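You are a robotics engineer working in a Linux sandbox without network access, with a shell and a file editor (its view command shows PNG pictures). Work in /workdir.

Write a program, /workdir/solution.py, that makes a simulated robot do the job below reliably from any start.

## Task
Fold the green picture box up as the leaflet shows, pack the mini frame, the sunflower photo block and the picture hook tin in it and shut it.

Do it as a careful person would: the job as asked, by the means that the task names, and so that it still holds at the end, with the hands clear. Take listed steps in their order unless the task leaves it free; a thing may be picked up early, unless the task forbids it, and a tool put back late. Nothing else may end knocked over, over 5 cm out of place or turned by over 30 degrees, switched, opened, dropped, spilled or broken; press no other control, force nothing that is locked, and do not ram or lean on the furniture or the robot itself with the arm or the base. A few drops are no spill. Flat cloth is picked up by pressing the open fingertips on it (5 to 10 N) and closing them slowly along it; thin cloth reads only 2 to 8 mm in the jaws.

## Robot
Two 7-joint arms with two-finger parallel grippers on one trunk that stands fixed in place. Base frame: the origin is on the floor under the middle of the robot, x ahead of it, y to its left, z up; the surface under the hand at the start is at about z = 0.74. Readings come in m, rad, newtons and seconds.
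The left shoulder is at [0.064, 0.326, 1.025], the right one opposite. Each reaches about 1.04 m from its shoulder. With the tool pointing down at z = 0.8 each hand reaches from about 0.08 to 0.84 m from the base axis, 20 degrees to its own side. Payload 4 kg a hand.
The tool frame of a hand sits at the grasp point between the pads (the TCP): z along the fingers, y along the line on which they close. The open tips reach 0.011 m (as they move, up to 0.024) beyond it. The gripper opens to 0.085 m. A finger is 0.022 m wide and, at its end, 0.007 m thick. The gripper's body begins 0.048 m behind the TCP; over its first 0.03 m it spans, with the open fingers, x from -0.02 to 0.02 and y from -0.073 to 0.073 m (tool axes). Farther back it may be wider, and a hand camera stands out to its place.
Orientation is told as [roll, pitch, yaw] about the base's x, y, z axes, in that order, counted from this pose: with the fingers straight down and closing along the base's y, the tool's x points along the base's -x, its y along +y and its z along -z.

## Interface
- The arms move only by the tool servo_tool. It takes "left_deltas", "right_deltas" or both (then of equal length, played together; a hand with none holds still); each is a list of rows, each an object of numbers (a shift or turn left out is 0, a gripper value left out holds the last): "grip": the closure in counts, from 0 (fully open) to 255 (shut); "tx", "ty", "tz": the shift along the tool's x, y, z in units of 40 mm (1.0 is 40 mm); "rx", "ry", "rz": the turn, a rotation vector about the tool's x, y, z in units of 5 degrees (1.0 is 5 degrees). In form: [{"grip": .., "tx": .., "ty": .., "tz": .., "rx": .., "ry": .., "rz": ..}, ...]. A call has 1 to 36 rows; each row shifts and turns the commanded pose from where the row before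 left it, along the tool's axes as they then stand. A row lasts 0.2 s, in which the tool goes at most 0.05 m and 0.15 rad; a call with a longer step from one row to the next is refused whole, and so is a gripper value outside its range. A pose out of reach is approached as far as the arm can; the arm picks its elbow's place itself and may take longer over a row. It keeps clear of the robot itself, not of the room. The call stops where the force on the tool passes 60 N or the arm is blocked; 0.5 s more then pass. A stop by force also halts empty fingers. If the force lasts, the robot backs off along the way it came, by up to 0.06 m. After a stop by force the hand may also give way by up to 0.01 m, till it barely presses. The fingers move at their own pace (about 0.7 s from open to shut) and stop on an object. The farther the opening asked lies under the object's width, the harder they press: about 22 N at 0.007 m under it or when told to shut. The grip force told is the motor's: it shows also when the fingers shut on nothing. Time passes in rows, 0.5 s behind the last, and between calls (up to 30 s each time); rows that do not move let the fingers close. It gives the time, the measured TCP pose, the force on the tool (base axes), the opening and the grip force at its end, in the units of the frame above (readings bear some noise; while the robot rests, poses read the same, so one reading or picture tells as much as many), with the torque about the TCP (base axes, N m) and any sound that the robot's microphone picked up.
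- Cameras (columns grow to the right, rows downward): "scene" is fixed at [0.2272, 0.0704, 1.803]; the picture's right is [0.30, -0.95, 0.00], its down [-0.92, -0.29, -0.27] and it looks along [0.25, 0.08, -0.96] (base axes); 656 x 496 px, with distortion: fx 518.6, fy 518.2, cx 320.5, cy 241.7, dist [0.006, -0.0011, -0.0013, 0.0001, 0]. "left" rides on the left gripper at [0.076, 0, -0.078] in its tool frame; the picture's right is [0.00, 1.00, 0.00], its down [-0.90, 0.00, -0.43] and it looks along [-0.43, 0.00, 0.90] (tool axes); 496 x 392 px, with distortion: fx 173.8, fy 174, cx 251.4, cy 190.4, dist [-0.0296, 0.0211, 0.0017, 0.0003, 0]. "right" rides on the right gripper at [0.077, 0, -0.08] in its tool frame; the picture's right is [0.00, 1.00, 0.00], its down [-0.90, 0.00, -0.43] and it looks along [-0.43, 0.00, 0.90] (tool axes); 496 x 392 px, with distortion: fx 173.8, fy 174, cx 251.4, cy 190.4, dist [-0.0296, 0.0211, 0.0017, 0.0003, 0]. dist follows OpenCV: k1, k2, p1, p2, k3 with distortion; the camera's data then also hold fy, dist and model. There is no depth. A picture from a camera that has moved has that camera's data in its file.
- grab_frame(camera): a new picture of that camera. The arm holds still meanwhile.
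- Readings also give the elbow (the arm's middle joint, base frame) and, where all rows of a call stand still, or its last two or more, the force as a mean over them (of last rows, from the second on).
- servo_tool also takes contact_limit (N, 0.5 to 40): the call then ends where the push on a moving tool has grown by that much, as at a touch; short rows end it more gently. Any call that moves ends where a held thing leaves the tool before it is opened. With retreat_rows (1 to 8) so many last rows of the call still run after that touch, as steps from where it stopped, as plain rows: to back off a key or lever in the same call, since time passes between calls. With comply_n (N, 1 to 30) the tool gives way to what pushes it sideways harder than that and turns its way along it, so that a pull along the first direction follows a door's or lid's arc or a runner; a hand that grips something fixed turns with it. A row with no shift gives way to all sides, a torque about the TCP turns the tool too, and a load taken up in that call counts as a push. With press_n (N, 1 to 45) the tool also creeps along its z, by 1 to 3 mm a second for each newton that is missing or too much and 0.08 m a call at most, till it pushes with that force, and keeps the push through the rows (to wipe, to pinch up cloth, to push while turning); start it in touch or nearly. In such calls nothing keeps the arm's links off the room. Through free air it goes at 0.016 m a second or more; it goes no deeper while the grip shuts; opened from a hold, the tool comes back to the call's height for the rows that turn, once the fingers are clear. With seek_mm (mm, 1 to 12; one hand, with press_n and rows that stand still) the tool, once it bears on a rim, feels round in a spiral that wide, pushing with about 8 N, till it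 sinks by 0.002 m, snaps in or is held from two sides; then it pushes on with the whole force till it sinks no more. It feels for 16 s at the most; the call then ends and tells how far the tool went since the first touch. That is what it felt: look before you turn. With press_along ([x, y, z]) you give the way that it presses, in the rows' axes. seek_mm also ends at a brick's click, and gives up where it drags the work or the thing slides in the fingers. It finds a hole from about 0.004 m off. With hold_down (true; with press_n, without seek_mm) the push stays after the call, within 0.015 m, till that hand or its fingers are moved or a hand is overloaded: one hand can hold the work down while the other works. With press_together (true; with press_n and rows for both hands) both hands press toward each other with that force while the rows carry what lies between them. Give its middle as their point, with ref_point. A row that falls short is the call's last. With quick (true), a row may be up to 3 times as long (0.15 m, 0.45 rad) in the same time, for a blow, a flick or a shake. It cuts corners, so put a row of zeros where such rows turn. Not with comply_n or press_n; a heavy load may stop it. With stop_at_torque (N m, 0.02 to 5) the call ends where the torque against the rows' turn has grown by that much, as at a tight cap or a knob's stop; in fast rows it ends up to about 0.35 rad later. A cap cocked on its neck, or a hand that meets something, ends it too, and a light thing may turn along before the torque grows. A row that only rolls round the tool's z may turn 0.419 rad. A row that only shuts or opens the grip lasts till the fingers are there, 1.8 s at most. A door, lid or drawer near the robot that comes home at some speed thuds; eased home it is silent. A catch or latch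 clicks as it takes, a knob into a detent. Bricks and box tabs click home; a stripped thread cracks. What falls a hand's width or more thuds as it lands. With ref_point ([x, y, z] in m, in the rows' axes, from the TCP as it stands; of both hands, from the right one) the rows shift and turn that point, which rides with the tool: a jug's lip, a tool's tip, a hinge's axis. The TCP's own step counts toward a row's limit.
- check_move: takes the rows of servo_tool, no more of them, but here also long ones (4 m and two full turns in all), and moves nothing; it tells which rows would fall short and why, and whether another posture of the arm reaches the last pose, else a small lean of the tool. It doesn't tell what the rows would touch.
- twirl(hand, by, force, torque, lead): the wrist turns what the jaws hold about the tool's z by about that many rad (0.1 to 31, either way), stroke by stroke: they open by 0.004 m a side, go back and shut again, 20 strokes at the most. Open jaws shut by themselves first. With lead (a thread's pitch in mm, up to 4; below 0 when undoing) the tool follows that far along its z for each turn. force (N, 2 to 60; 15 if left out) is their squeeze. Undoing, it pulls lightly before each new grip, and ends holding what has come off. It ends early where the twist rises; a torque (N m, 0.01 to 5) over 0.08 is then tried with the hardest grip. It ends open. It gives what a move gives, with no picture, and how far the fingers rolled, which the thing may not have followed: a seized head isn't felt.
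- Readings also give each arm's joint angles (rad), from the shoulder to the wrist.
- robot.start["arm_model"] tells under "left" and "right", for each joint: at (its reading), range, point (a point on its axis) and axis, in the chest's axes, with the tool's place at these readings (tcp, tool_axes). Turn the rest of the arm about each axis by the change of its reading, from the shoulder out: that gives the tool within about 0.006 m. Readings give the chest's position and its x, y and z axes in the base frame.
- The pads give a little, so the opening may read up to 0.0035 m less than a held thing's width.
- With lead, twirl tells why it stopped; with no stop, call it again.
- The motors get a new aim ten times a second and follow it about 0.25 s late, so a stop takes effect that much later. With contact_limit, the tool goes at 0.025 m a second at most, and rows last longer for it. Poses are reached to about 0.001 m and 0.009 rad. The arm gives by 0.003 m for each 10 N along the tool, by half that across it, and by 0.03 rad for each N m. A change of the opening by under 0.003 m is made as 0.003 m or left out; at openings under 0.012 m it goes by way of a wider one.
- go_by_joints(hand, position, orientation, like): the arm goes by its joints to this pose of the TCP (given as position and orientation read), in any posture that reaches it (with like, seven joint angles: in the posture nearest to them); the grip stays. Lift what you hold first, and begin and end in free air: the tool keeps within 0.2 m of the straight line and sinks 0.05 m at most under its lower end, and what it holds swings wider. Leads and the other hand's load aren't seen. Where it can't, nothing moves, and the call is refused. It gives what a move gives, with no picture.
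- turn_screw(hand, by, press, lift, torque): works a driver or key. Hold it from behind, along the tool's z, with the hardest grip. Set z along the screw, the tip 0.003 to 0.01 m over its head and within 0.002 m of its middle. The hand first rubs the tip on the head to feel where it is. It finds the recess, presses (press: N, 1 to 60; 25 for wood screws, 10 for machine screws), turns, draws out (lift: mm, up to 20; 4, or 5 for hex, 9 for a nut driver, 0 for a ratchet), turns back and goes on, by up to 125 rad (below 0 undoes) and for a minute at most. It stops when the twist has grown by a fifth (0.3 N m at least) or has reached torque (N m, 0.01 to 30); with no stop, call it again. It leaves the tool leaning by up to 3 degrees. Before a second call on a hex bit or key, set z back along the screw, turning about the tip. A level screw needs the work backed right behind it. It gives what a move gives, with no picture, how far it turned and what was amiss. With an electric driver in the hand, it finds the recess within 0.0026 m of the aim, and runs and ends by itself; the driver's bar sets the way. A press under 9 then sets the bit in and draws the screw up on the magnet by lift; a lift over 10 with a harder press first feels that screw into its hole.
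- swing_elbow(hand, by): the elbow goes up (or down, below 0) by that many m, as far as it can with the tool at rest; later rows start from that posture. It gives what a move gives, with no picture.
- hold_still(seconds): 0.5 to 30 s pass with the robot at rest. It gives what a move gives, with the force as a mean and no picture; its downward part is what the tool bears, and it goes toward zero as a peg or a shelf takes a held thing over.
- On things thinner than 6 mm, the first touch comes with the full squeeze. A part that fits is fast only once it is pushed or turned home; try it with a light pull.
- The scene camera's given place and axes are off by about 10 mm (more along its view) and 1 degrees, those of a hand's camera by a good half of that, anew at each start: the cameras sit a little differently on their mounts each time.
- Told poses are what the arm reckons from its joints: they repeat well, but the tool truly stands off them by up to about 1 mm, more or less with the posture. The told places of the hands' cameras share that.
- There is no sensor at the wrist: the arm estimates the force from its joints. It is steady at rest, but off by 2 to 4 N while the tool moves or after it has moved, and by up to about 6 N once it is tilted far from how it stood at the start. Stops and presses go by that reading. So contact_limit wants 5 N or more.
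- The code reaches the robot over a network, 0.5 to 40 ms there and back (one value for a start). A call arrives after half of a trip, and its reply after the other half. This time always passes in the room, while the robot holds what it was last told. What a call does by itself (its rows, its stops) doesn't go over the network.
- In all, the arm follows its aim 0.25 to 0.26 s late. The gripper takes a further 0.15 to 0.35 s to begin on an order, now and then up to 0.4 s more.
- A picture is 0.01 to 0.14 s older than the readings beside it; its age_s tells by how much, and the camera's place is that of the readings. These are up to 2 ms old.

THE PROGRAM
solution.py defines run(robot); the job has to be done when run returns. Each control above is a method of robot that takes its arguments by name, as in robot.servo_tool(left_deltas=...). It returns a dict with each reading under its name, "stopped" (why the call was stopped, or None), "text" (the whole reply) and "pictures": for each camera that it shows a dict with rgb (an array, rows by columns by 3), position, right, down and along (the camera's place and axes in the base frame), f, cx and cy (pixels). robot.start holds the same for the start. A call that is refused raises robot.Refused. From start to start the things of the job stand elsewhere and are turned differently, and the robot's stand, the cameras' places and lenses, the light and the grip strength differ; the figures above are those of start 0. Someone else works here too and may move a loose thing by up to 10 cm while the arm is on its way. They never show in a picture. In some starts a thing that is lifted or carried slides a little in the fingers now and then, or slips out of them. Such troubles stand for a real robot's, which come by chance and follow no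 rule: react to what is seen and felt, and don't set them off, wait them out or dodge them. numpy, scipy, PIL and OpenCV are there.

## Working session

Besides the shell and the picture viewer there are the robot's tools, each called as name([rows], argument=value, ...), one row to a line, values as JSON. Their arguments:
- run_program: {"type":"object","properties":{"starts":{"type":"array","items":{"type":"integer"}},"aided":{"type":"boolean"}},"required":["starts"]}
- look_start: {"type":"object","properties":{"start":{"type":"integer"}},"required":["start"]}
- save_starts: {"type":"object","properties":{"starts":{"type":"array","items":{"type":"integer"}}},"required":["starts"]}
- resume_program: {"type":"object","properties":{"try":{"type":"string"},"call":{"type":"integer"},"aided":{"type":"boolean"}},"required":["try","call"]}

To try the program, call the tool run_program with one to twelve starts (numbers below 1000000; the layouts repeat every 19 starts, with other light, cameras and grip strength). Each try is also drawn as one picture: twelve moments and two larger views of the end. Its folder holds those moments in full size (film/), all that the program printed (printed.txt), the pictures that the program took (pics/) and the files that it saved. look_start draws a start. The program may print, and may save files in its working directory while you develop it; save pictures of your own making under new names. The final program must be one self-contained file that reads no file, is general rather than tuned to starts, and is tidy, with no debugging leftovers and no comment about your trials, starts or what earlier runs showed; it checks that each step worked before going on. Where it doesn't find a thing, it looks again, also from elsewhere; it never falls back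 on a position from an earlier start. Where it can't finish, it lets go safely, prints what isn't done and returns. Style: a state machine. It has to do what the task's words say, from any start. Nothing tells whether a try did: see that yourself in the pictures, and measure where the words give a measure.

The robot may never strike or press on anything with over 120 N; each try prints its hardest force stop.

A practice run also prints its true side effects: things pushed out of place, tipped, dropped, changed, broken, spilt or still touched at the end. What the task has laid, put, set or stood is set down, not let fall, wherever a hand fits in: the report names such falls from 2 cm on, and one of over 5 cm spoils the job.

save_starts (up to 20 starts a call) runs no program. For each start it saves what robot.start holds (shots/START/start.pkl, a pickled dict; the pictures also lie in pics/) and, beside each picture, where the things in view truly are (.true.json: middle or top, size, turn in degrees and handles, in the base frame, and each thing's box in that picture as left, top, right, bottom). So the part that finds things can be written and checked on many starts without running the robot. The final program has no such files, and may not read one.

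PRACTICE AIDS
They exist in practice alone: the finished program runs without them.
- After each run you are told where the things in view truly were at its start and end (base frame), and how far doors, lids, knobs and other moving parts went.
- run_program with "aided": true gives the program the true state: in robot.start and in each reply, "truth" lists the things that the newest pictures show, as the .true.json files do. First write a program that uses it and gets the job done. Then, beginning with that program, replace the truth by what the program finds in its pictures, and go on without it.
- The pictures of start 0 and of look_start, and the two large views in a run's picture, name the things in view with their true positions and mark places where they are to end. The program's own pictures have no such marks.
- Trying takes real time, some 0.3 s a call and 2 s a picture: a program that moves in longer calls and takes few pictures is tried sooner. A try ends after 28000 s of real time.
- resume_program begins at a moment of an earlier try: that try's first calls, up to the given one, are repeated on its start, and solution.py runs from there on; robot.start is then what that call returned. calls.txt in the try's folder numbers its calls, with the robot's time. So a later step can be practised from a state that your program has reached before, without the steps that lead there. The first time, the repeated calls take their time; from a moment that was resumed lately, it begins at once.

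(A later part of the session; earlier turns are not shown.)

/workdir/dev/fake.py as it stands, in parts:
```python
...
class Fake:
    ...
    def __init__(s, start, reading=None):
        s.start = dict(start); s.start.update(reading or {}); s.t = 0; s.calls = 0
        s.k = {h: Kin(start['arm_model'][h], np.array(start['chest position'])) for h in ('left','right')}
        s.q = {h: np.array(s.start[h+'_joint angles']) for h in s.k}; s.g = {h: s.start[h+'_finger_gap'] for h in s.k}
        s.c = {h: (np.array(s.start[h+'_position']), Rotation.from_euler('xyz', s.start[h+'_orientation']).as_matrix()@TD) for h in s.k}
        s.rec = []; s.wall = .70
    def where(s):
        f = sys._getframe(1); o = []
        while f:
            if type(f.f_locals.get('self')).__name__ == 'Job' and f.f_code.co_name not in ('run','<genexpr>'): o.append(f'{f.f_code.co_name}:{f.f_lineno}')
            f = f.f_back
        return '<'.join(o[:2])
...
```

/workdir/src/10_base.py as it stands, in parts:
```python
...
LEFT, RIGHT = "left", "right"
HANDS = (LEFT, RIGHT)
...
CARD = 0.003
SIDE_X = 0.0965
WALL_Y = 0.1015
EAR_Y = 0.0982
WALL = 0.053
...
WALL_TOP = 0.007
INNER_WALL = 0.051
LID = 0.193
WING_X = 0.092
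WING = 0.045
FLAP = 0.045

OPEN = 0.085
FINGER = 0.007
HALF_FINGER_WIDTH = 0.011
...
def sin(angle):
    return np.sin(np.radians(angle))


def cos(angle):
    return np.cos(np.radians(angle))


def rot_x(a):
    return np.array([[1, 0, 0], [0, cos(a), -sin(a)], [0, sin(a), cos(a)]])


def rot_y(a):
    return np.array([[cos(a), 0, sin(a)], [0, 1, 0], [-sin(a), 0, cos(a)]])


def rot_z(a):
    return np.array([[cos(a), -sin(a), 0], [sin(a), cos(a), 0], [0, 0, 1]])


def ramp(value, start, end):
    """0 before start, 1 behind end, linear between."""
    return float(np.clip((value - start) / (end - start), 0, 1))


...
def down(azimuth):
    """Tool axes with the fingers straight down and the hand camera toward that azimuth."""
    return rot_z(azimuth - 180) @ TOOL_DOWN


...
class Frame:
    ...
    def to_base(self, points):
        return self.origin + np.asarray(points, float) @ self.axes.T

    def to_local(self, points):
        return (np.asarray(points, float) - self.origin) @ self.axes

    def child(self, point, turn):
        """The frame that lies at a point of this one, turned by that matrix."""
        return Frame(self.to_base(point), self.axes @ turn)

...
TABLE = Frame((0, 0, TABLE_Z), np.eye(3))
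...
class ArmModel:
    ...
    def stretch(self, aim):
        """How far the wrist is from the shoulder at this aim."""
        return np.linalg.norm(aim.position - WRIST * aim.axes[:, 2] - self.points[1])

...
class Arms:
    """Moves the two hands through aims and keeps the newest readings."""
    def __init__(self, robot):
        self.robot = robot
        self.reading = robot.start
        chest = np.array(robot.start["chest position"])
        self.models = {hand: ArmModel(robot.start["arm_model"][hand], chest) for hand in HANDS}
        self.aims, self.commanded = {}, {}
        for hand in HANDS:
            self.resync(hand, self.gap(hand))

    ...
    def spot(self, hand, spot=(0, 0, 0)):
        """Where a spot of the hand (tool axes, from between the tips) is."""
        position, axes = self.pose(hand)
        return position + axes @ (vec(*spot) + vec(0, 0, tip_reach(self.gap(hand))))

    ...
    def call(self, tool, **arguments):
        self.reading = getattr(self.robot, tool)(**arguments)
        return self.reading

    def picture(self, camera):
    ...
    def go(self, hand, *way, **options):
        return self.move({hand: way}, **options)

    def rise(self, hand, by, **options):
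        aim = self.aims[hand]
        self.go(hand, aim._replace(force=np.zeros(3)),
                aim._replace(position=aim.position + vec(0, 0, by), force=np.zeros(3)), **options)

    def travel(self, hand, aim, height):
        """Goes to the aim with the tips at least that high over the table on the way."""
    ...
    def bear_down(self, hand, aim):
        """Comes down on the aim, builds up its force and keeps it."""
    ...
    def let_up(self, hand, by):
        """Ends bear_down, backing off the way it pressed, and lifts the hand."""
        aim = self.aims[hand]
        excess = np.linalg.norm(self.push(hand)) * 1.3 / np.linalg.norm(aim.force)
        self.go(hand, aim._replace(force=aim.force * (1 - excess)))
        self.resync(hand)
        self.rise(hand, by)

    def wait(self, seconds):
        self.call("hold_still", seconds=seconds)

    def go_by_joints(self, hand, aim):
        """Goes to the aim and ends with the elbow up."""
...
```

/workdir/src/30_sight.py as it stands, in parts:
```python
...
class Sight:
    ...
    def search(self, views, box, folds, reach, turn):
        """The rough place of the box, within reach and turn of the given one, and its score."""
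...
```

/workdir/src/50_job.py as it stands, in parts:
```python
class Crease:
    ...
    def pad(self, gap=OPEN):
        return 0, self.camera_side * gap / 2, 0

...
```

View /workdir/tmp/a.png

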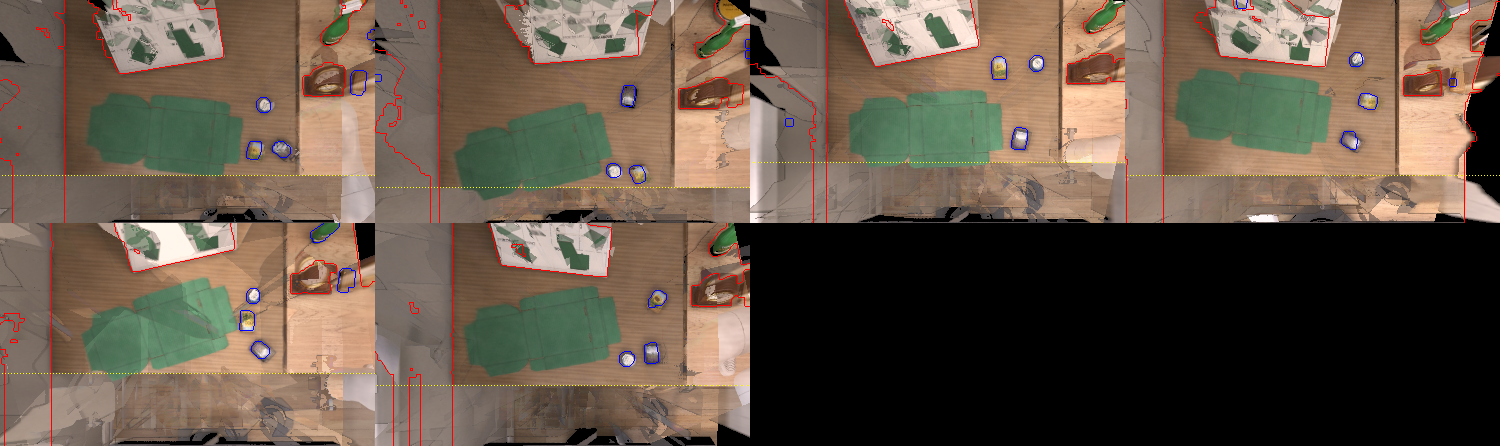

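```bash
cd /workdir && rm src/50_job.py && cat > src/50_hands.py <<'E'

# ---------------------------------------------------------------- handwork

class Crease:
    """A level crease and the open hand that works on its panel with the outer finger's pad.

    The frame lies on the table under the crease, and its x points to the flat panel's edge.
    """

    def __init__(self, frame, hand, camera_side, length):
        self.frame, self.hand, self.camera_side, self.length = frame, hand, camera_side, length
        self.pad = 0, camera_side * OPEN / 2, 0

    def at(self, out, z, force=(0, 0), pitch=3):
        axes = rot_y(pitch) @ down(90 * self.camera_side)
        return self.frame.aim((out, 0, z), axes, OPEN, self.pad, (force[0], 0, force[1]))

    def before_edge(self, z):
        return self.at(self.length + 0.005, z)

    def on_arc(self, angle, radius, inward=0, onward=0, z=0, pitch=3):
        """The tip on the panel at that angle, pushing toward the crease and around it."""
        force = -inward * cos(angle) - onward * sin(angle), onward * cos(angle) - inward * sin(angle)
        return self.at(radius * cos(angle), radius * sin(angle) + z, force, pitch)


class Hands:
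    """The motions on the box, each in the box's frame. A side is -1 (near) or 1 (far).

    Card springs back to about 0.6 of the angle at which it was held, so whatever has to stand
    square by itself is bent far over and kept there for a while.
    """

    SETTING_TIME = 8

    def __init__(self, arms):
        self.arms = arms
        self.box = None
        self.holder = None

    def press_aim(self, hand, x, y, z, force=(0, 0, 0)):
        """The open fingertips on the box's floor, with the hand leaning out of the other's way."""
        end = 1 if hand == LEFT else -1
        for twist in range(0, 41, 5):
            axes = rot_z(end * twist) @ rot_x(-end * 30) @ down(-90 * end)
            if self.arms.models[hand].stretch(self.box.aim((x, y + end * twist / 2000, 0), axes)) < 0.705:
                break
        return self.box.aim((x, y + end * twist / 2000, z), axes, OPEN, (-HALF_FINGER_WIDTH, 0, 0), force)

    def hold(self, hand, x, y, force):
        self.arms.go(hand, self.press_aim(hand, x, y, 0.1), self.press_aim(hand, x, y, 0.012))
        self.arms.bear_down(hand, self.press_aim(hand, x, y, CARD - 0.001, force))
        self.holder = hand

    def release(self, height=0.09):
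        if self.holder:
            hand, self.holder = self.holder, None
            self.arms.let_up(hand, height)

    def catch_edge(self, crease, push):
        """Slides a fingertip over the table against the panel's edge. Tells the edge's radius."""
        edge = crease.length
        self.arms.go(crease.hand, crease.before_edge(-0.001), crease.at(edge + 0.005, -0.001, (0, -5)),
                     crease.at(edge - 0.002, -0.001, (-4, -5)), crease.at(edge - 0.002, -0.001, (-push - 2, -5)),
                     step=0.004)
        return crease.frame.to_local(self.arms.spot(crease.hand, crease.pad))[0] - 0.0015

    def side_crease(self, side, y=0):
        return Crease(self.box.child((side * SIDE_X, y, 0), rot_z(90 - 90 * side)), LEFT, side, WALL)

    def pry_side(self, side, push):
        """Breaks a side's crease, lifting the side by the grip of a pad on its edge."""
        arms, crease = self.arms, self.side_crease(side)
        arms.travel(LEFT, crease.before_edge(0.012), 0.07)
        idle = arms.push(LEFT)
        radius = self.catch_edge(crease, push)
        arms.go(LEFT, *(crease.at(radius, z, (-push, 0)) for z in (0, 0.001, 0.002, 0.003)))
        push += np.clip(push - (idle - arms.push(LEFT)) @ crease.frame.axes[:, 0], -2, 5)
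        arms.go(LEFT, *(crease.on_arc(angle, radius, push, 6 * ramp(angle, 0, 14))
                        for angle in (4, 6, 8, 10, 13, 16, 20, 24, 28, 32, 36)))
        arms.go(LEFT, crease.on_arc(14, WALL), crease.at(WALL + 0.007, 0.012), crease.at(WALL + 0.007, 0.07), step=0.015)

    def fold_side(self, side):
        arms, crease = self.arms, self.side_crease(side, 0.08)
        arms.travel(LEFT, crease.at(WALL + 0.007, 0.01), 0.05)
        arms.go(LEFT, crease.at(WALL + 0.004, 0.003),
                *(crease.on_arc(angle, WALL - 0.011 * ramp(angle, 40, 90), 7 * ramp(angle, 60, 30),
                                5 * ramp(angle, 12, 30), -0.009 * ramp(angle, 90, 40))
                  for angle in range(12, 151, 6)))
        arms.wait(self.SETTING_TIME)
        arms.go(LEFT, *(crease.on_arc(angle, 0.044) for angle in (130, 110, 90, 75)), crease.at(0.015, 0.085), step=0.015)

    def fold_ear(self, hand, side, limit):
        """Swings an ear in with the shut fingers: the left hand a back ear, the right a front one."""
        arms, end = self.arms, 1 if hand == LEFT else -1

        def at(angle, z=0.026):
            off = CARD / 2 + HALF_FINGER_WIDTH * (abs(cos(angle)) + abs(sin(angle)))
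            x, y = SIDE_X - 0.042 * sin(angle) + off * cos(angle), EAR_Y + 0.042 * cos(angle) + off * sin(angle)
            return self.box.aim((side * x, end * y, z), rot_x(-end * 12) @ down(end * 90))

        arms.travel(hand, at(-15, 0.08), 0.08)
        arms.go(hand, at(-15), *map(at, np.linspace(0, limit, 13)))
        arms.wait(self.SETTING_TIME)
        arms.go(hand, *map(at, (130, 110, 90, 70)), at(70, 0.085))

    def front_crease(self):
        return Crease(self.box.child((0, -WALL_Y, 0), rot_z(-90)), RIGHT, 1, WALL + WALL_TOP + INNER_WALL + 0.001)

    def fold_front(self, push):
        arms, crease = self.arms, self.front_crease()
        arms.travel(RIGHT, crease.before_edge(0.012), 0.08)
        radius = self.catch_edge(crease, 7)
        arms.go(RIGHT, *(crease.at(radius, z, (-7, 0)) for z in (0, 0.002, 0.005, 0.01, 0.005)),
                crease.before_edge(0.005), step=0.005)
        radius = self.catch_edge(crease, push)
        arms.go(RIGHT, *(crease.on_arc(angle, radius - 0.003 * ramp(angle, 5, 25) - 0.004 * ramp(angle, 50, 80), push,
                                       2.5 * ramp(angle, 0, 25), pitch=3 + 17 * ramp(angle, 2, 20))
                         for angle in (0, 2, 5, *range(10, 91, 8))))
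        arms.go(RIGHT, crease.on_arc(70, 0.106, pitch=20), crease.on_arc(42, 0.108, pitch=20),
                crease.at(0.1, 0.115, pitch=20))

    def roll_front(self):
        """Stands the front wall up with the shut fingers and rolls the inner wall over the ears."""
        arms = self.arms

        def at(y, z, lean=30, force=(0, 0)):
            return self.box.aim((0, y - WALL_Y, z), rot_x(lean) @ down(0), 0, (0, -FINGER * ramp(z, 0.06, 0.09), 0), (0, *force))

        def over(angle, ahead, force):
            return at(0.042 * sin(angle) + ahead, 0.057 + 0.042 * cos(angle), 30 - 25 * ramp(angle, 40, 130),
                      (force * cos(angle), -force * sin(angle)))

        arms.travel(RIGHT, at(-0.11, 0.115), 0.11)
        arms.go(RIGHT, at(-0.11, 0.115), at(-0.11, 0.055),
                *(at(-0.098 * cos(angle) - 0.002, 0.098 * sin(angle)) for angle in range(40, 91, 10)))
        arms.go(RIGHT, *(over(angle, 0.006 * ramp(angle, 60, 90) - 0.002, 5) for angle in (*range(10, 81, 10), 85, 90)))
        arms.wait(3)
        arms.go(RIGHT, over(70, 0, 0), over(60, -0.008, 0), step=0.005)
        arms.go(RIGHT, *(over(angle, 0.02 * ramp(angle, 100, 130) - 0.012, 2) for angle in range(70, 151, 5)), step=0.003)
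        arms.wait(3)
        arms.go(RIGHT, at(0.04, 0.06, 15), at(0.02, 0.085, 25), at(-0.02, 0.095), at(-0.05, 0.1))

    def wall_grip(self, y, z, lean, gap):
        """The right hand astride the front wall; y and z place the outer pad's tip."""
        return self.box.aim((0.02, y - WALL_Y, z), rot_x(lean) @ down(0), gap, (0, gap / 2, 0))

    def clamp_front(self):
        """Takes the front wall and the rolled inner wall between the jaws and closes them."""
        arms, at = self.arms, self.wall_grip
        arms.travel(RIGHT, at(-0.07, 0.09, 35, 0.045), 0.09)
        arms.go(RIGHT, at(-0.07, 0.04, 35, 0.045), at(-0.003, 0.042, 35, 0.045), step=0.012)
        arms.go(RIGHT, at(-0.003, 0.04, 17, 0.045), at(-0.003, 0.036, 0, 0.045), at(-0.003, 0.026, 0, 0.045), step=0.008)
        arms.grip(RIGHT, 0.033, at(-0.003, 0.022, 0, 0.033))
        arms.grip(RIGHT, 0.022, at(-0.003, 0.02, 0, 0.022))
        arms.grip(RIGHT, 0, at(-0.002, 0.02, 0, 0.01))
        if arms.gap(RIGHT) > 0.012:
            arms.go(RIGHT, *(at(-0.002, 0.02, lean, 0.01)._replace(gap=0) for lean in (9, 9, 9, 0, 0, 0)), turn=3)

    def press_tabs_home(self):
        """Presses on the clamped wall's top. Tells whether the tabs clicked."""
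        arms = self.arms

        def at(z, force=0):
            return self.box.aim((-0.055, -EAR_Y, z), rot_x(-15) @ rot_y(-24) @ down(-90), force=(0, 0, -force))

        arms.travel(LEFT, at(0.066), 0.09)
        for _ in range(3):
            arms.go(LEFT, at(0.057, 42), at(0.057, 42))
            arms.grip(RIGHT, 0.014)
            arms.go(LEFT, at(0.057, 15))
            arms.grip(RIGHT, 0)
            if arms.clicked:
                break
        arms.go(LEFT, at(0.057), at(0.1))
        return arms.clicked

    def drag(self, hand, place):
        """Slides the box to the place by the wall that the hand pinches, and lets go."""
        arms, aim = self.arms, self.arms.aims[hand]
        arms.go(hand, aim._replace(position=place.to_base(self.box.to_local(aim.position)),
                                   axes=place.axes @ self.box.axes.T @ aim.axes), step=0.008, turn=2.5)
        self.box = place
        arms.grip(hand, 0.03)
        arms.rise(hand, 0.07)

    def side_grip(self, z):
        return self.box.aim((-SIDE_X - 0.003, 0.06, z), down(-90), 0.04)

    def lid_frame(self, back, slope):
        """On the lid's crease, with y along the lid and z out of its inner face."""
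        return self.box.child((0, WALL_Y + WALL * cos(back), CARD / 2 + WALL * sin(back)), rot_x(slope))

    def wing_grip(self, side, angle, back=90, slope=90, gap=0, lift=0, off=0):
        """The left hand astride a wing of the raised lid."""
        tilt = np.interp(angle, (30, 125), (15 if side < 0 else 0, 50))
        wing = self.lid_frame(back, slope).child((side * WING_X, 0.148 + lift, 0), rot_x(-slope) @ rot_z(-side * angle))
        return wing.aim((side * 0.031, 0, 0), rot_y(side * tilt) @ down(0), gap, (0, 0, off))

    def behind_wing(self, side, back, slope, depth, push=0, pitch=3):
        """The left hand's outer pad on the back of a flat wing, that deep under its top edge."""
        point = self.lid_frame(back, slope).to_base((side * (WING_X + 0.029), WING_END - depth, -CARD / 2))
        return self.box.aim(self.box.to_local(point), rot_x(-pitch) @ down(0), OPEN, (0, -OPEN / 2, 0),
                            (0, -push * cos(slope + 12), -push * sin(slope - 12)))

    def pinch_wing(self, side, back):
        """Shuts the jaws on the wing that leans on the outer pad. Tells whether they hold it."""
        self.arms.go(LEFT, *(self.wing_grip(side, 0, back, 90 + np.degrees(gap / 0.32), gap)
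                             for gap in (0.06, 0.06, 0.04, 0.04, 0.02, 0.02, 0, 0, 0, 0)))
        return 0.0012 < self.arms.gap(LEFT) < 0.006

    def lid_crease(self):
        return Crease(self.box.child((-WING_X - 0.029, WALL_Y + WALL, 0), rot_z(90)), LEFT, -1, WING_END)

    def lift_lid(self, push):
        """Lifts the flat lid by the end of its near wing, and pinches that wing."""
        arms, crease = self.arms, self.lid_crease()
        arms.travel(LEFT, crease.before_edge(0.012), 0.08)
        short = WING_END - self.catch_edge(crease, push - 1)

        def at(slope):
            depth = short + np.interp(slope, (0, 25, 45, 90), (0, 0.0015, 0.006, 0.016))
            return self.behind_wing(-1, min(0.36 * slope, 9), slope, depth, push * ramp(slope, 60, 40),
                                    np.interp(slope, (10, 40, 60, 90), (3, 14, 14, 0)))

        for slopes in ((0, 0.5, 1.5, 4, 8, 13, 19, 25), (31, 38, 45, 52), (60, 70, 80, 90)):
            arms.go(LEFT, *map(at, slopes))
        return self.pinch_wing(-1, 9)

    def catch_wing(self, side):
        """Takes the lid, which leans back, from behind by a flat wing, and pinches that wing."""
        self.arms.travel(LEFT, self.behind_wing(side, 25, 52, 0.015), 0.29)
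        self.arms.go(LEFT, *(self.behind_wing(side, slope / 2, slope, 0.018) for slope in (60, 68, 76, 84, 90)))
        return self.pinch_wing(side, 45)

    def raise_back(self, side, start):
        """Carries the upright lid forward by its pinched wing till the back wall stands."""
        self.arms.go(LEFT, *(self.wing_grip(side, 0, back, lift=0.003) for back in range(start, 91, 5)))

    def bend_wing(self, side):
        arms = self.arms
        arms.go(LEFT, *(self.wing_grip(side, angle) for angle in range(10, 131, 10)))
        arms.wait(3)
        arms.go(LEFT, *(self.wing_grip(side, angle) for angle in (115, 100, 85, 75)),
                *(self.wing_grip(side, 75, back) for back in (75, 60, 50)))
        arms.grip(LEFT, 0.02)
        arms.go(LEFT, self.wing_grip(side, 75, 50, gap=0.02, off=0.04))

    def behind_lid(self):
        return self.box.aim((0, 0.23, 0.29), rot_y(-10) @ down(0), 0.06)

    def squeeze_wing(self, side, last_gap):
        """Takes the lid and its bent wing between the jaws, and squeezes the wing far over."""
        arms = self.arms

        def at(inset, swing, gap, slope=90, tilt=15):
            upright = rot_x(-np.interp(slope, (55, 80), (80, 90)))
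            hinge = self.lid_frame(0.53 * slope, slope).child((side * WING_X, 0.158, -CARD / 2), upright)
            return hinge.aim((-side * inset, 0, 0), rot_y(side * tilt) @ down(side * swing), gap,
                             (-side * HALF_FINGER_WIDTH, -gap / 2, 0))

        def beside(x, y, z, lean):
            return self.box.aim((side * x, y, z), rot_y(-side * lean) @ down(0), 0.06)

        arms.travel(LEFT, beside(0.15, 0.07, 0.19, 10), 0.19)
        arms.go(LEFT, beside(0.15, 0.22, 0.15, 10), at(-0.02, 50, 0.06, 55, -5), at(0.012, 50, 0.06, 55, 5),
                *(at(0.012, 50, 0.06, slope, 8) for slope in range(62, 91, 7)))
        arms.go(LEFT, *[at(0.012, 50, 0.05)] * 3, at(0.012, 40, 0.042), at(0.012, 30, 0.037))
        arms.go(LEFT, at(0.012, 0, 0.032))
        arms.grip(LEFT, 0.025, at(0.024, 0, 0.025))
        arms.grip(LEFT, last_gap, at(0.032, 0, last_gap))
        arms.wait(self.SETTING_TIME)
        arms.go(LEFT, *[at(0.024, 0, 0.035)] * 3, *[at(0.012, 0, 0.07)] * 3, at(0.012, 0, 0.07, 75, 10),
                at(0.012, 0, 0.07, 62, 8), at(-0.03, 0, 0.07, 62, -5), beside(0.12, 0.22, 0.27, 12 + 10 * side), self.behind_lid())

    def bend_flap(self):
        """Tells whether the jaws got hold of the flap."""
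        arms = self.arms

        def at(angle, gap=0.0, lift=0, back=35, slope=68):
            flap = self.lid_frame(back, slope).child((0, LID, 0), rot_x(angle - 90))
            return flap.aim((0, 0, 0.02 + lift), down(0), gap)

        arms.go(LEFT, at(22, OPEN, 0.06), at(22, OPEN, -0.003), *[at(22, 0.04)] * 2, *[at(22)] * 4)
        held = arms.gap(LEFT) > 0.0012
        if held:
            arms.go(LEFT, *(at(angle, back=30, slope=56) for angle in range(35, 101, 5)))
            arms.wait(4)
            arms.go(LEFT, at(80), at(70), *[at(58, 0.02)] * 3, at(58, 0.02, 0.045))
        arms.travel(LEFT, self.behind_lid(), 0.3)
        return held

    def back_push(self, y, z, lean, gap=OPEN):
        """The left hand behind the box: y and z place its lower tip, the upper one meets the lid."""
        return self.box.aim((0, WALL_Y + y, z), rot_x(-lean) @ down(0), gap, (0, -gap / 2, 0))

    def front_stop(self, y, z, lean=36):
        """The right hand's open fingertips before the front wall."""
        return self.box.aim((0, y - WALL_Y, z), rot_x(lean) @ down(-90), OPEN, (-HALF_FINGER_WIDTH, 0, 0))

    def shut_lid(self):
        """The left hand stands the back wall up and rolls the lid down; the right tucks the flap in."""
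        arms, push, stop = self.arms, self.back_push, self.front_stop

        def roll(*leans):
            arms.go(LEFT, *(push(0, 0.035 - (65 - lean) / 15000, lean) for lean in leans), turn=2)

        arms.travel(RIGHT, stop(-0.02, 0.03), 0.09)
        arms.go(RIGHT, stop(-0.0025, 0.03))
        arms.travel(LEFT, push(0.16, 0.29, 0, 0.02), 0.29)
        arms.go(LEFT, *(push(*pose, 0.02) for pose in ((0.17, 0.17, 15), (0.115, 0.09, 35), (0.08, 0.02, 48))))
        arms.grip(LEFT, OPEN, push(0.075, 0.015, 48))
        arms.go(LEFT, push(0.03, 0.02, 60), push(0.015, 0.03, 68), push(0.006, 0.036, 68), push(0, 0.036, 66), step=0.006)
        roll(60, 50, 42, 35)
        arms.go(RIGHT, stop(-0.04, 0.03), stop(-0.04, 0.045, 8), stop(-0.015, 0.062, 8))
        arms.go(RIGHT, stop(0.016, 0.062, 8), step=0.005)
        roll(30, 25, 21)
        arms.go(RIGHT, stop(-0.012, 0.062, 8), stop(-0.012, 0.03, 20), stop(-0.0025, 0.03, 20))
        roll(18, 16, 14)
        arms.wait(self.SETTING_TIME)
        arms.go(LEFT, push(0.01, 0.04, 14), push(0.01, 0.15, 14))
        arms.go(RIGHT, stop(-0.05, 0.03, 20), stop(-0.05, 0.15, 20))

E
python3 - <<'E'
s=open('/workdir/src/10_base.py').read()
s=s.replace("WING = 0.045\n","WING = 0.045\nWING_END = 0.177\n")
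s=s.replace('''    def rise(self''','''    def grip(self, hand, gap, aim=None):
        """Sets the opening, at the given aim or where the hand is."""
        self.go(hand, *[(aim or self.aims[hand])._replace(gap=gap)] * 4)

    def rise(self''')
s=s.replace('''        self.aims, self.commanded = {}, {}
''','''        self.aims, self.commanded = {}, {}
        self.clicked = False
''')
s=s.replace('''(**arguments)
        return self.reading''','''(**arguments)
        self.clicked |= bool(re.search(r"heard:.*click", self.reading["text"]))
        return self.reading''')
open('/workdir/src/10_base.py','w').write(s)
s=open('/workdir/dev/fake.py').read()
s=s.replace("type(f.f_locals.get('self')).__name__ == 'Job' and f.f_code.co_name not in ('run','<genexpr>'): o.append(f'{f.f_code.co_name}:{f.f_lineno}')","type(f.f_locals.get('self')).__name__ in ('Job','Hands') and f.f_code.co_name not in ('run','<genexpr>'): o.append(f.f_code.co_name+str(f.f_locals.get('side',''))+(f':{f.f_lineno}' if s.lines else ''))")
s=s.replace("s.rec = []; s.wall = .70","s.rec = []; s.wall = .70; s.lines = True")
open('/workdir/dev/fake.py','w').write(s)
E
cat > tmp/scan.py <<'E'
exec(open('dev/lib.py').read()); sys.path.insert(0,'dev'); from fake import Fake
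st=pickle.load(open('shots/0/start.pkl','rb'))
READY = {LEFT: TABLE.aim((0.38, 0.38, 0.32), down(-90), OPEN), RIGHT: TABLE.aim((0.42, -0.22, 0.32), down(-90), OPEN)}
def hold(H,h,x,y): H.arms.travel(h,H.press_aim(h,x,y,.1),.1); H.hold(h,x,y,(0,0,-1))
def B(H):
    hold(H,RIGHT,-.018,-.03); H.pry_side(1,1); H.fold_side(1); H.fold_ear(LEFT,1,164); H.fold_ear(LEFT,-1,164); H.release()
    H.arms.travel(RIGHT,H.box.aim((.1,-.15,.1),rot_x(12)@down(-90)),.1)
    hold(H,LEFT,0,.05); H.fold_ear(RIGHT,1,154); H.fold_ear(RIGHT,-1,154); H.fold_front(6); H.roll_front(); H.clamp_front(); H.release(); H.arms.clicked=True; H.press_tabs_home()
def C(H):
    H.arms.travel(LEFT,H.lid_crease().before_edge(.1),.1)
    hold(H,RIGHT,0,-.01); H.lift_lid(7); H.raise_back(-1,15); H.bend_wing(-1); H.squeeze_wing(-1,.014); H.catch_wing(1); H.raise_back(1,50); H.bend_wing(1); H.squeeze_wing(1,.014); H.bend_flap()
def D(H): H.shut_lid()
def trial(ph,x,y,yaw):
    f=Fake(st); f.lines=False; a=Arms(f); H=Hands(a); H.box=TABLE.child((x,y,0),rot_z(yaw))
    for h in HANDS: a.go_by_joints(h,READY[h])
    f.rec=[]; ph(H); return f
if __name__=='__main__':
    ph=globals()[sys.argv[1]]
    for x in eval(sys.argv[2]):
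        for y in eval(sys.argv[3]):
            for yaw in eval(sys.argv[4]):
                f=trial(ph,x,y,yaw); bad={}
                for r in f.rec:
                    m=r['margin'].min()
                    if m<.1 or r['reach']>.728:
                        k=f"{r['where']}.{r['hand'][0]}."+(f"j{r['margin'].argmin()+1}" if m<.1 else 'far'); bad[k]=min(bad.get(k,9),m if m<.1 else .735-r['reach'])
                ym=max((r['balls'][:,1]+r['balls'][:,3]).max() for r in f.rec)
                print(x,y,yaw,f'ymax {ym:.2f} arms {min(r["arms"] for r in f.rec):.3f}',' '.join(f'{k}={v:.2f}' for k,v in bad.items()),flush=True)
E
time (python3 tmp/scan.py B "(.40,.45,.52,.58)" "(.1,.28)" "(-15,5,25)" > tmp/B.txt & python3 tmp/scan.py C "(.40,.45,.5,.56)" "(.05,.2)" "(-15,5,25)" > tmp/C.txt; wait); cat tmp/B.txt; echo; cat tmp/C.txt
```

```text
0.4 0.1 -15 ymax 0.51 arms -0.008 roll_front.r.j4=0.06 press_tabs_home.l.j4=0.00
0.4 0.1 5 ymax 0.51 arms -0.008 fold_ear-1.l.j4=0.00
0.4 0.1 25 ymax 0.56 arms -0.008 fold_ear-1.l.j4=0.00 .l.j4=0.03 hold.l.j4=0.07 release.l.j4=0.07
0.4 0.28 -15 ymax 0.60 arms -0.052 press_tabs_home.l.j4=0.00
0.4 0.28 5 ymax 0.60 arms -0.059 fold_ear-1.l.j4=0.03 press_tabs_home.l.j4=0.00
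0.4 0.28 25 ymax 0.64 arms -0.007 fold_ear-1.l.j4=0.00 .l.j4=0.06 press_tabs_home.l.j4=0.00
0.45 0.1 -15 ymax 0.51 arms -0.008 press_tabs_home.l.j4=0.10
0.45 0.1 5 ymax 0.51 arms -0.008 fold_ear-1.l.j4=0.06
0.45 0.1 25 ymax 0.50 arms -0.008 fold_ear-1.l.j4=0.00
0.45 0.28 -15 ymax 0.60 arms -0.028 press_tabs_home.l.j4=0.00
0.45 0.28 5 ymax 0.60 arms -0.025 press_tabs_home.l.j4=0.00
0.45 0.28 25 ymax 0.61 arms -0.007 fold_ear-1.l.j4=0.00 .r.far=0.00 .r.j4=0.00 fold_ear1.r.j4=0.00 press_tabs_home.l.j4=0.07
0.52 0.1 -15 ymax 0.50 arms -0.008 
0.52 0.1 5 ymax 0.50 arms -0.008 
0.52 0.1 25 ymax 0.49 arms -0.007 fold_ear1.r.far=0.00
0.52 0.28 -15 ymax 0.59 arms -0.007 press_tabs_home.l.j4=0.09
0.52 0.28 5 ymax 0.59 arms -0.007 fold_ear1.r.j4=0.00 fold_ear1.r.far=0.00
0.52 0.28 25 ymax 0.59 arms -0.074 .r.far=0.00 .r.j4=0.00 fold_ear1.r.j4=0.00 fold_ear-1.r.j4=0.00 roll_front.r.far=0.01 clamp_front.r.far=0.00 clamp_front.r.j4=0.00 press_tabs_home.r.j4=0.00
0.58 0.1 -15 ymax 0.48 arms -0.008 
0.58 0.1 5 ymax 0.49 arms -0.007 
0.58 0.1 25 ymax 0.48 arms -0.007 .r.far=0.00 .r.j4=0.00 fold_ear1.r.j4=0.00
0.58 0.28 -15 ymax 0.57 arms -0.008 clamp_front.r.j4=0.00 clamp_front.r.far=0.00
0.58 0.28 5 ymax 0.58 arms -0.045 .r.far=0.00 .r.j4=0.00 fold_ear1.r.j4=0.00 fold_ear-1.r.j4=0.00 roll_front.r.far=0.00 roll_front.r.j4=0.00 clamp_front.r.j4=0.00 press_tabs_home.r.j4=0.00
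0.58 0.28 25 ymax 0.58 arms -0.054 .r.far=0.00 .r.j4=0.00 fold_ear1.r.j4=0.00 fold_ear-1.r.j4=0.00 fold_front.r.far=-0.01 fold_front.r.j4=0.00 catch_edge<fold_front.r.j4=0.00 catch_edge<fold_front.r.j2=0.00 fold_front.r.j7=0.00 catch_edge<fold_front.r.far=-0.01 roll_front.r.j7=0.00 roll_front.r.far=-0.02 roll_front.r.j4=0.00 clamp_front.r.j7=0.00 clamp_front.r.j4=0.00 clamp_front.r.far=-0.06 press_tabs_home.r.j4=0.00

0.4 0.05 -15 ymax 0.52 arms -0.017 
0.4 0.05 5 ymax 0.52 arms -0.002 .l.j4=0.00 lift_lid.l.j4=0.00 catch_edge<lift_lid.l.j4=0.00 bend_wing-1.l.j7=0.00 squeeze_wing-1.l.j4=0.02
0.4 0.05 25 ymax 0.62 arms -0.003 .l.j4=0.00 lift_lid.l.j4=0.00 catch_edge<lift_lid.l.j4=0.00 bend_wing-1.l.j6=0.00 squeeze_wing-1.l.j4=0.00
0.4 0.2 -15 ymax 0.67 arms -0.026 pinch_wing-1<lift_lid.l.j4=0.04 squeeze_wing-1.l.j1=0.09 squeeze_wing1.l.j1=0.00
0.4 0.2 5 ymax 0.63 arms -0.015 lift_lid.l.j4=0.02 catch_edge<lift_lid.l.j4=0.02 pinch_wing-1<lift_lid.l.j4=0.00 raise_back-1.l.j4=0.00 squeeze_wing-1.l.j1=0.00 squeeze_wing-1.l.j4=0.09 squeeze_wing1.l.j1=0.03
0.4 0.2 25 ymax 0.74 arms -0.002 .l.j4=0.00 lift_lid.l.j4=0.00 catch_edge<lift_lid.l.j4=0.00 pinch_wing-1<lift_lid.l.j4=0.00 raise_back-1.l.j4=0.00 bend_wing-1.l.j6=0.06 squeeze_wing-1.l.j4=0.00 bend_wing1.l.j6=0.02
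0.45 0.05 -15 ymax 0.50 arms -0.003 
0.45 0.05 5 ymax 0.54 arms -0.002 lift_lid.l.j4=0.01 catch_edge<lift_lid.l.j4=0.01 bend_wing-1.l.j6=0.00
0.45 0.05 25 ymax 0.49 arms -0.003 .l.j4=0.00 lift_lid.l.j4=0.00 catch_edge<lift_lid.l.j4=0.00 bend_wing-1.l.j7=0.00 bend_wing-1.l.j6=0.00 squeeze_wing-1.l.j4=0.00
0.45 0.2 -15 ymax 0.64 arms -0.002 
0.45 0.2 5 ymax 0.64 arms -0.002 pinch_wing-1<lift_lid.l.j4=0.04 raise_back-1.l.j4=0.07 bend_wing-1.l.j7=0.05
0.45 0.2 25 ymax 0.64 arms -0.002 .l.j4=0.00 lift_lid.l.j4=0.00 catch_edge<lift_lid.l.j4=0.00 pinch_wing-1<lift_lid.l.j4=0.04 raise_back-1.l.j4=0.06 bend_wing-1.l.j7=0.00 squeeze_wing-1.l.j4=0.00
0.5 0.05 -15 ymax 0.49 arms -0.002 bend_wing-1.l.j6=0.04 squeeze_wing1.l.j6=0.08
0.5 0.05 5 ymax 0.48 arms -0.002 bend_wing-1.l.j6=0.00
0.5 0.05 25 ymax 0.49 arms -0.002 .l.j4=0.02 lift_lid.l.j4=0.00 catch_edge<lift_lid.l.j4=0.00 bend_wing-1.l.j6=0.00 squeeze_wing-1.l.j4=0.00 bend_wing1.l.j6=0.06 bend_flap.l.j6=0.02
0.5 0.2 -15 ymax 0.64 arms -0.002 
0.5 0.2 5 ymax 0.63 arms -0.002 
0.5 0.2 25 ymax 0.64 arms -0.002 .l.j4=0.05 lift_lid.l.j4=0.00 catch_edge<lift_lid.l.j4=0.00 bend_wing-1.l.j7=0.04 squeeze_wing-1.l.j4=0.08
0.56 0.05 -15 ymax 0.49 arms -0.002 bend_wing-1.l.j6=0.00 catch_wing1.l.j4=0.00 bend_wing1.l.far=0.00 bend_wing1.l.j4=0.00 bend_wing1.l.j6=0.09 squeeze_wing1.l.j4=0.00 squeeze_wing1.l.far=0.01 squeeze_wing1.l.j6=0.00 bend_flap.l.j6=0.00
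0.56 0.05 5 ymax 0.48 arms -0.007 bend_wing-1.l.j6=0.00 bend_wing-1.l.j4=0.00 bend_wing1.l.j6=0.00 bend_wing1.l.j4=0.00 squeeze_wing1.l.j4=0.00 squeeze_wing1.l.j6=0.00
0.56 0.05 25 ymax 0.49 arms -0.061 lift_lid.l.j4=0.08 catch_edge<lift_lid.l.j4=0.07 bend_wing-1.l.j6=0.00 bend_wing-1.l.j4=0.00 bend_wing1.l.j6=0.00 bend_wing1.l.j4=0.00 squeeze_wing1.l.j4=0.00 squeeze_wing1.l.j6=0.00 bend_flap.l.j6=0.01
0.56 0.2 -15 ymax 0.64 arms -0.002 catch_wing1.l.j4=0.00 catch_wing1.l.far=0.00 squeeze_wing1.l.j4=0.00 squeeze_wing1.l.j6=0.00
0.56 0.2 5 ymax 0.63 arms -0.002 bend_wing-1.l.j6=0.04
0.56 0.2 25 ymax 0.64 arms -0.002 bend_wing-1.l.j6=0.00
real	0m27.354s
user	0m49.336s
sys	0m0.243s
```

```bash
cd /workdir && ls -la . src dev tmp | head -150 && wc -l src/*
```

```text
.:
total 80
drwxr-xr-x 10 agent agent  4096 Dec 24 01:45 .
drwxr-xr-x 22 root  root   4096 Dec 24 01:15 ..
drwxr-xr-x  2 agent agent  4096 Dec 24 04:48 __pycache__
drwxr-xr-x  2 agent agent  4096 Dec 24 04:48 dev
-rwxr-xr-x  1 agent agent    88 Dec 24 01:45 last.sh
-rwxr-xr-x  1 agent agent   117 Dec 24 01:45 mk.sh
drwxr-xr-x  2 agent agent  4096 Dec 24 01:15 pics
drwxr-xr-x 59 agent agent  4096 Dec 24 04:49 runs
drwxr-xr-x 21 agent agent  4096 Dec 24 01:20 shots
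-rw-r--r--  1 agent agent 32261 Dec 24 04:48 solution.py
drwxr-xr-x  2 agent agent  4096 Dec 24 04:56 src
drwxr-xr-x  3 agent agent  4096 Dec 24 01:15 start0
drwxr-xr-x  2 agent agent  4096 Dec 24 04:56 tmp

dev:
total 52
drwxr-xr-x  2 agent agent 4096 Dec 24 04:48 .
drwxr-xr-x 10 agent agent 4096 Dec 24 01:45 ..
-rw-r--r--  1 agent agent  950 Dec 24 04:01 dry.py
-rw-r--r--  1 agent agent 1312 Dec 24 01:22 e1.py
-rw-r--r--  1 agent agent 1392 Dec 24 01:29 e2.py
-rw-r--r--  1 agent agent 1619 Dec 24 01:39 e3.py
-rw-r--r--  1 agent agent 5889 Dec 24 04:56 fake.py
-rw-r--r--  1 agent agent 1731 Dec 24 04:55 lib.py
-rw-r--r--  1 agent agent  816 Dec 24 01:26 mont.py
-rw-r--r--  1 agent agent  757 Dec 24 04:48 survey.py
-rw-r--r--  1 agent agent 1884 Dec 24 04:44 x.py
-rw-r--r--  1 agent agent 2033 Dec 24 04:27 x_first.py

src:
total 68
drwxr-xr-x  2 agent agent  4096 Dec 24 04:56 .
drwxr-xr-x 10 agent agent  4096 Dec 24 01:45 ..
-rw-r--r--  1 agent agent 14421 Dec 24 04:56 10_base.py
-rw-r--r--  1 agent agent  3955 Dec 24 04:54 20_box.py
-rw-r--r--  1 agent agent  8623 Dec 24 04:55 30_sight.py
-rw-r--r--  1 agent agent  2731 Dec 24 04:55 35_room.py
-rw-r--r--  1 agent agent 17088 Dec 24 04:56 50_hands.py
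-rw-r--r--  1 agent agent  3612 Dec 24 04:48 90_dev.py

tmp:
total 12552
drwxr-xr-x  2 agent agent    4096 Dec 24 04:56 .
drwxr-xr-x 10 agent agent    4096 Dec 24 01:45 ..
-rw-r--r--  1 agent agent   13576 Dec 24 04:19 50_old.py
-rw-r--r--  1 agent agent   13814 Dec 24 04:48 50_v2.py
-rw-r--r--  1 agent agent    2174 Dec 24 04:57 B.txt
-rw-r--r--  1 agent agent    2914 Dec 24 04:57 C.txt
-rw-r--r--  1 agent agent  782511 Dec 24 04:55 a.png
-rw-r--r--  1 agent agent   46818 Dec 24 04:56 all.py
-rw-r--r--  1 agent agent    1599 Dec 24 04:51 cal.py
-rw-r--r--  1 agent agent     539 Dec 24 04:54 cal_053_start1.pkl
-rw-r--r--  1 agent agent     539 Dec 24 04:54 cal_053_start2.pkl
-rw-r--r--  1 agent agent     539 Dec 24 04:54 cal_053_start3.pkl
-rw-r--r--  1 agent agent     539 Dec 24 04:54 cal_053_start4.pkl
-rw-r--r--  1 agent agent     539 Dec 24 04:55 cal_053_start5.pkl
-rw-r--r--  1 agent agent     539 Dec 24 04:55 cal_053_start6.pkl
-rw-r--r--  1 agent agent    1888 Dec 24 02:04 fitc.py
-rw-r--r--  1 agent agent     917 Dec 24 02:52 fk.py
-rw-r--r--  1 agent agent     804 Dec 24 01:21 geo.py
-rw-r--r--  1 agent agent    1242 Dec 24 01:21 geo2.py
-rw-r--r--  1 agent agent    1053 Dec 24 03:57 ik.py
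-rw-r--r--  1 agent agent     417 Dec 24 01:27 k.py
-rw-r--r--  1 agent agent 1076879 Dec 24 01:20 leaf.png
-rw-r--r--  1 agent agent    1261 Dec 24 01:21 poses.pkl
-rw-r--r--  1 agent agent 1655395 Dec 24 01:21 rect.png
-rw-r--r--  1 agent agent     979 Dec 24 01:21 rect.py
-rw-r--r--  1 agent agent     582 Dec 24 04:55 room.py
-rw-r--r--  1 agent agent 2816115 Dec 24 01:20 sc0.png
-rw-r--r--  1 agent agent 2882105 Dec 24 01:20 sc12.png
-rw-r--r--  1 agent agent  542205 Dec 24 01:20 sc18.png
-rw-r--r--  1 agent agent 2900528 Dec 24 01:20 sc6.png
-rw-r--r--  1 agent agent    1916 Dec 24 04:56 scan.py
-rw-r--r--  1 agent agent     928 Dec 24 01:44 top.py
-rw-r--r--  1 agent agent     801 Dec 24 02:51 top2.py
-rw-r--r--  1 agent agent    1505 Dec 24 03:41 z.py
  352 src/10_base.py
   84 src/20_box.py
  171 src/30_sight.py
   49 src/35_room.py
  323 src/50_hands.py
   60 src/90_dev.py
 1039 total
```

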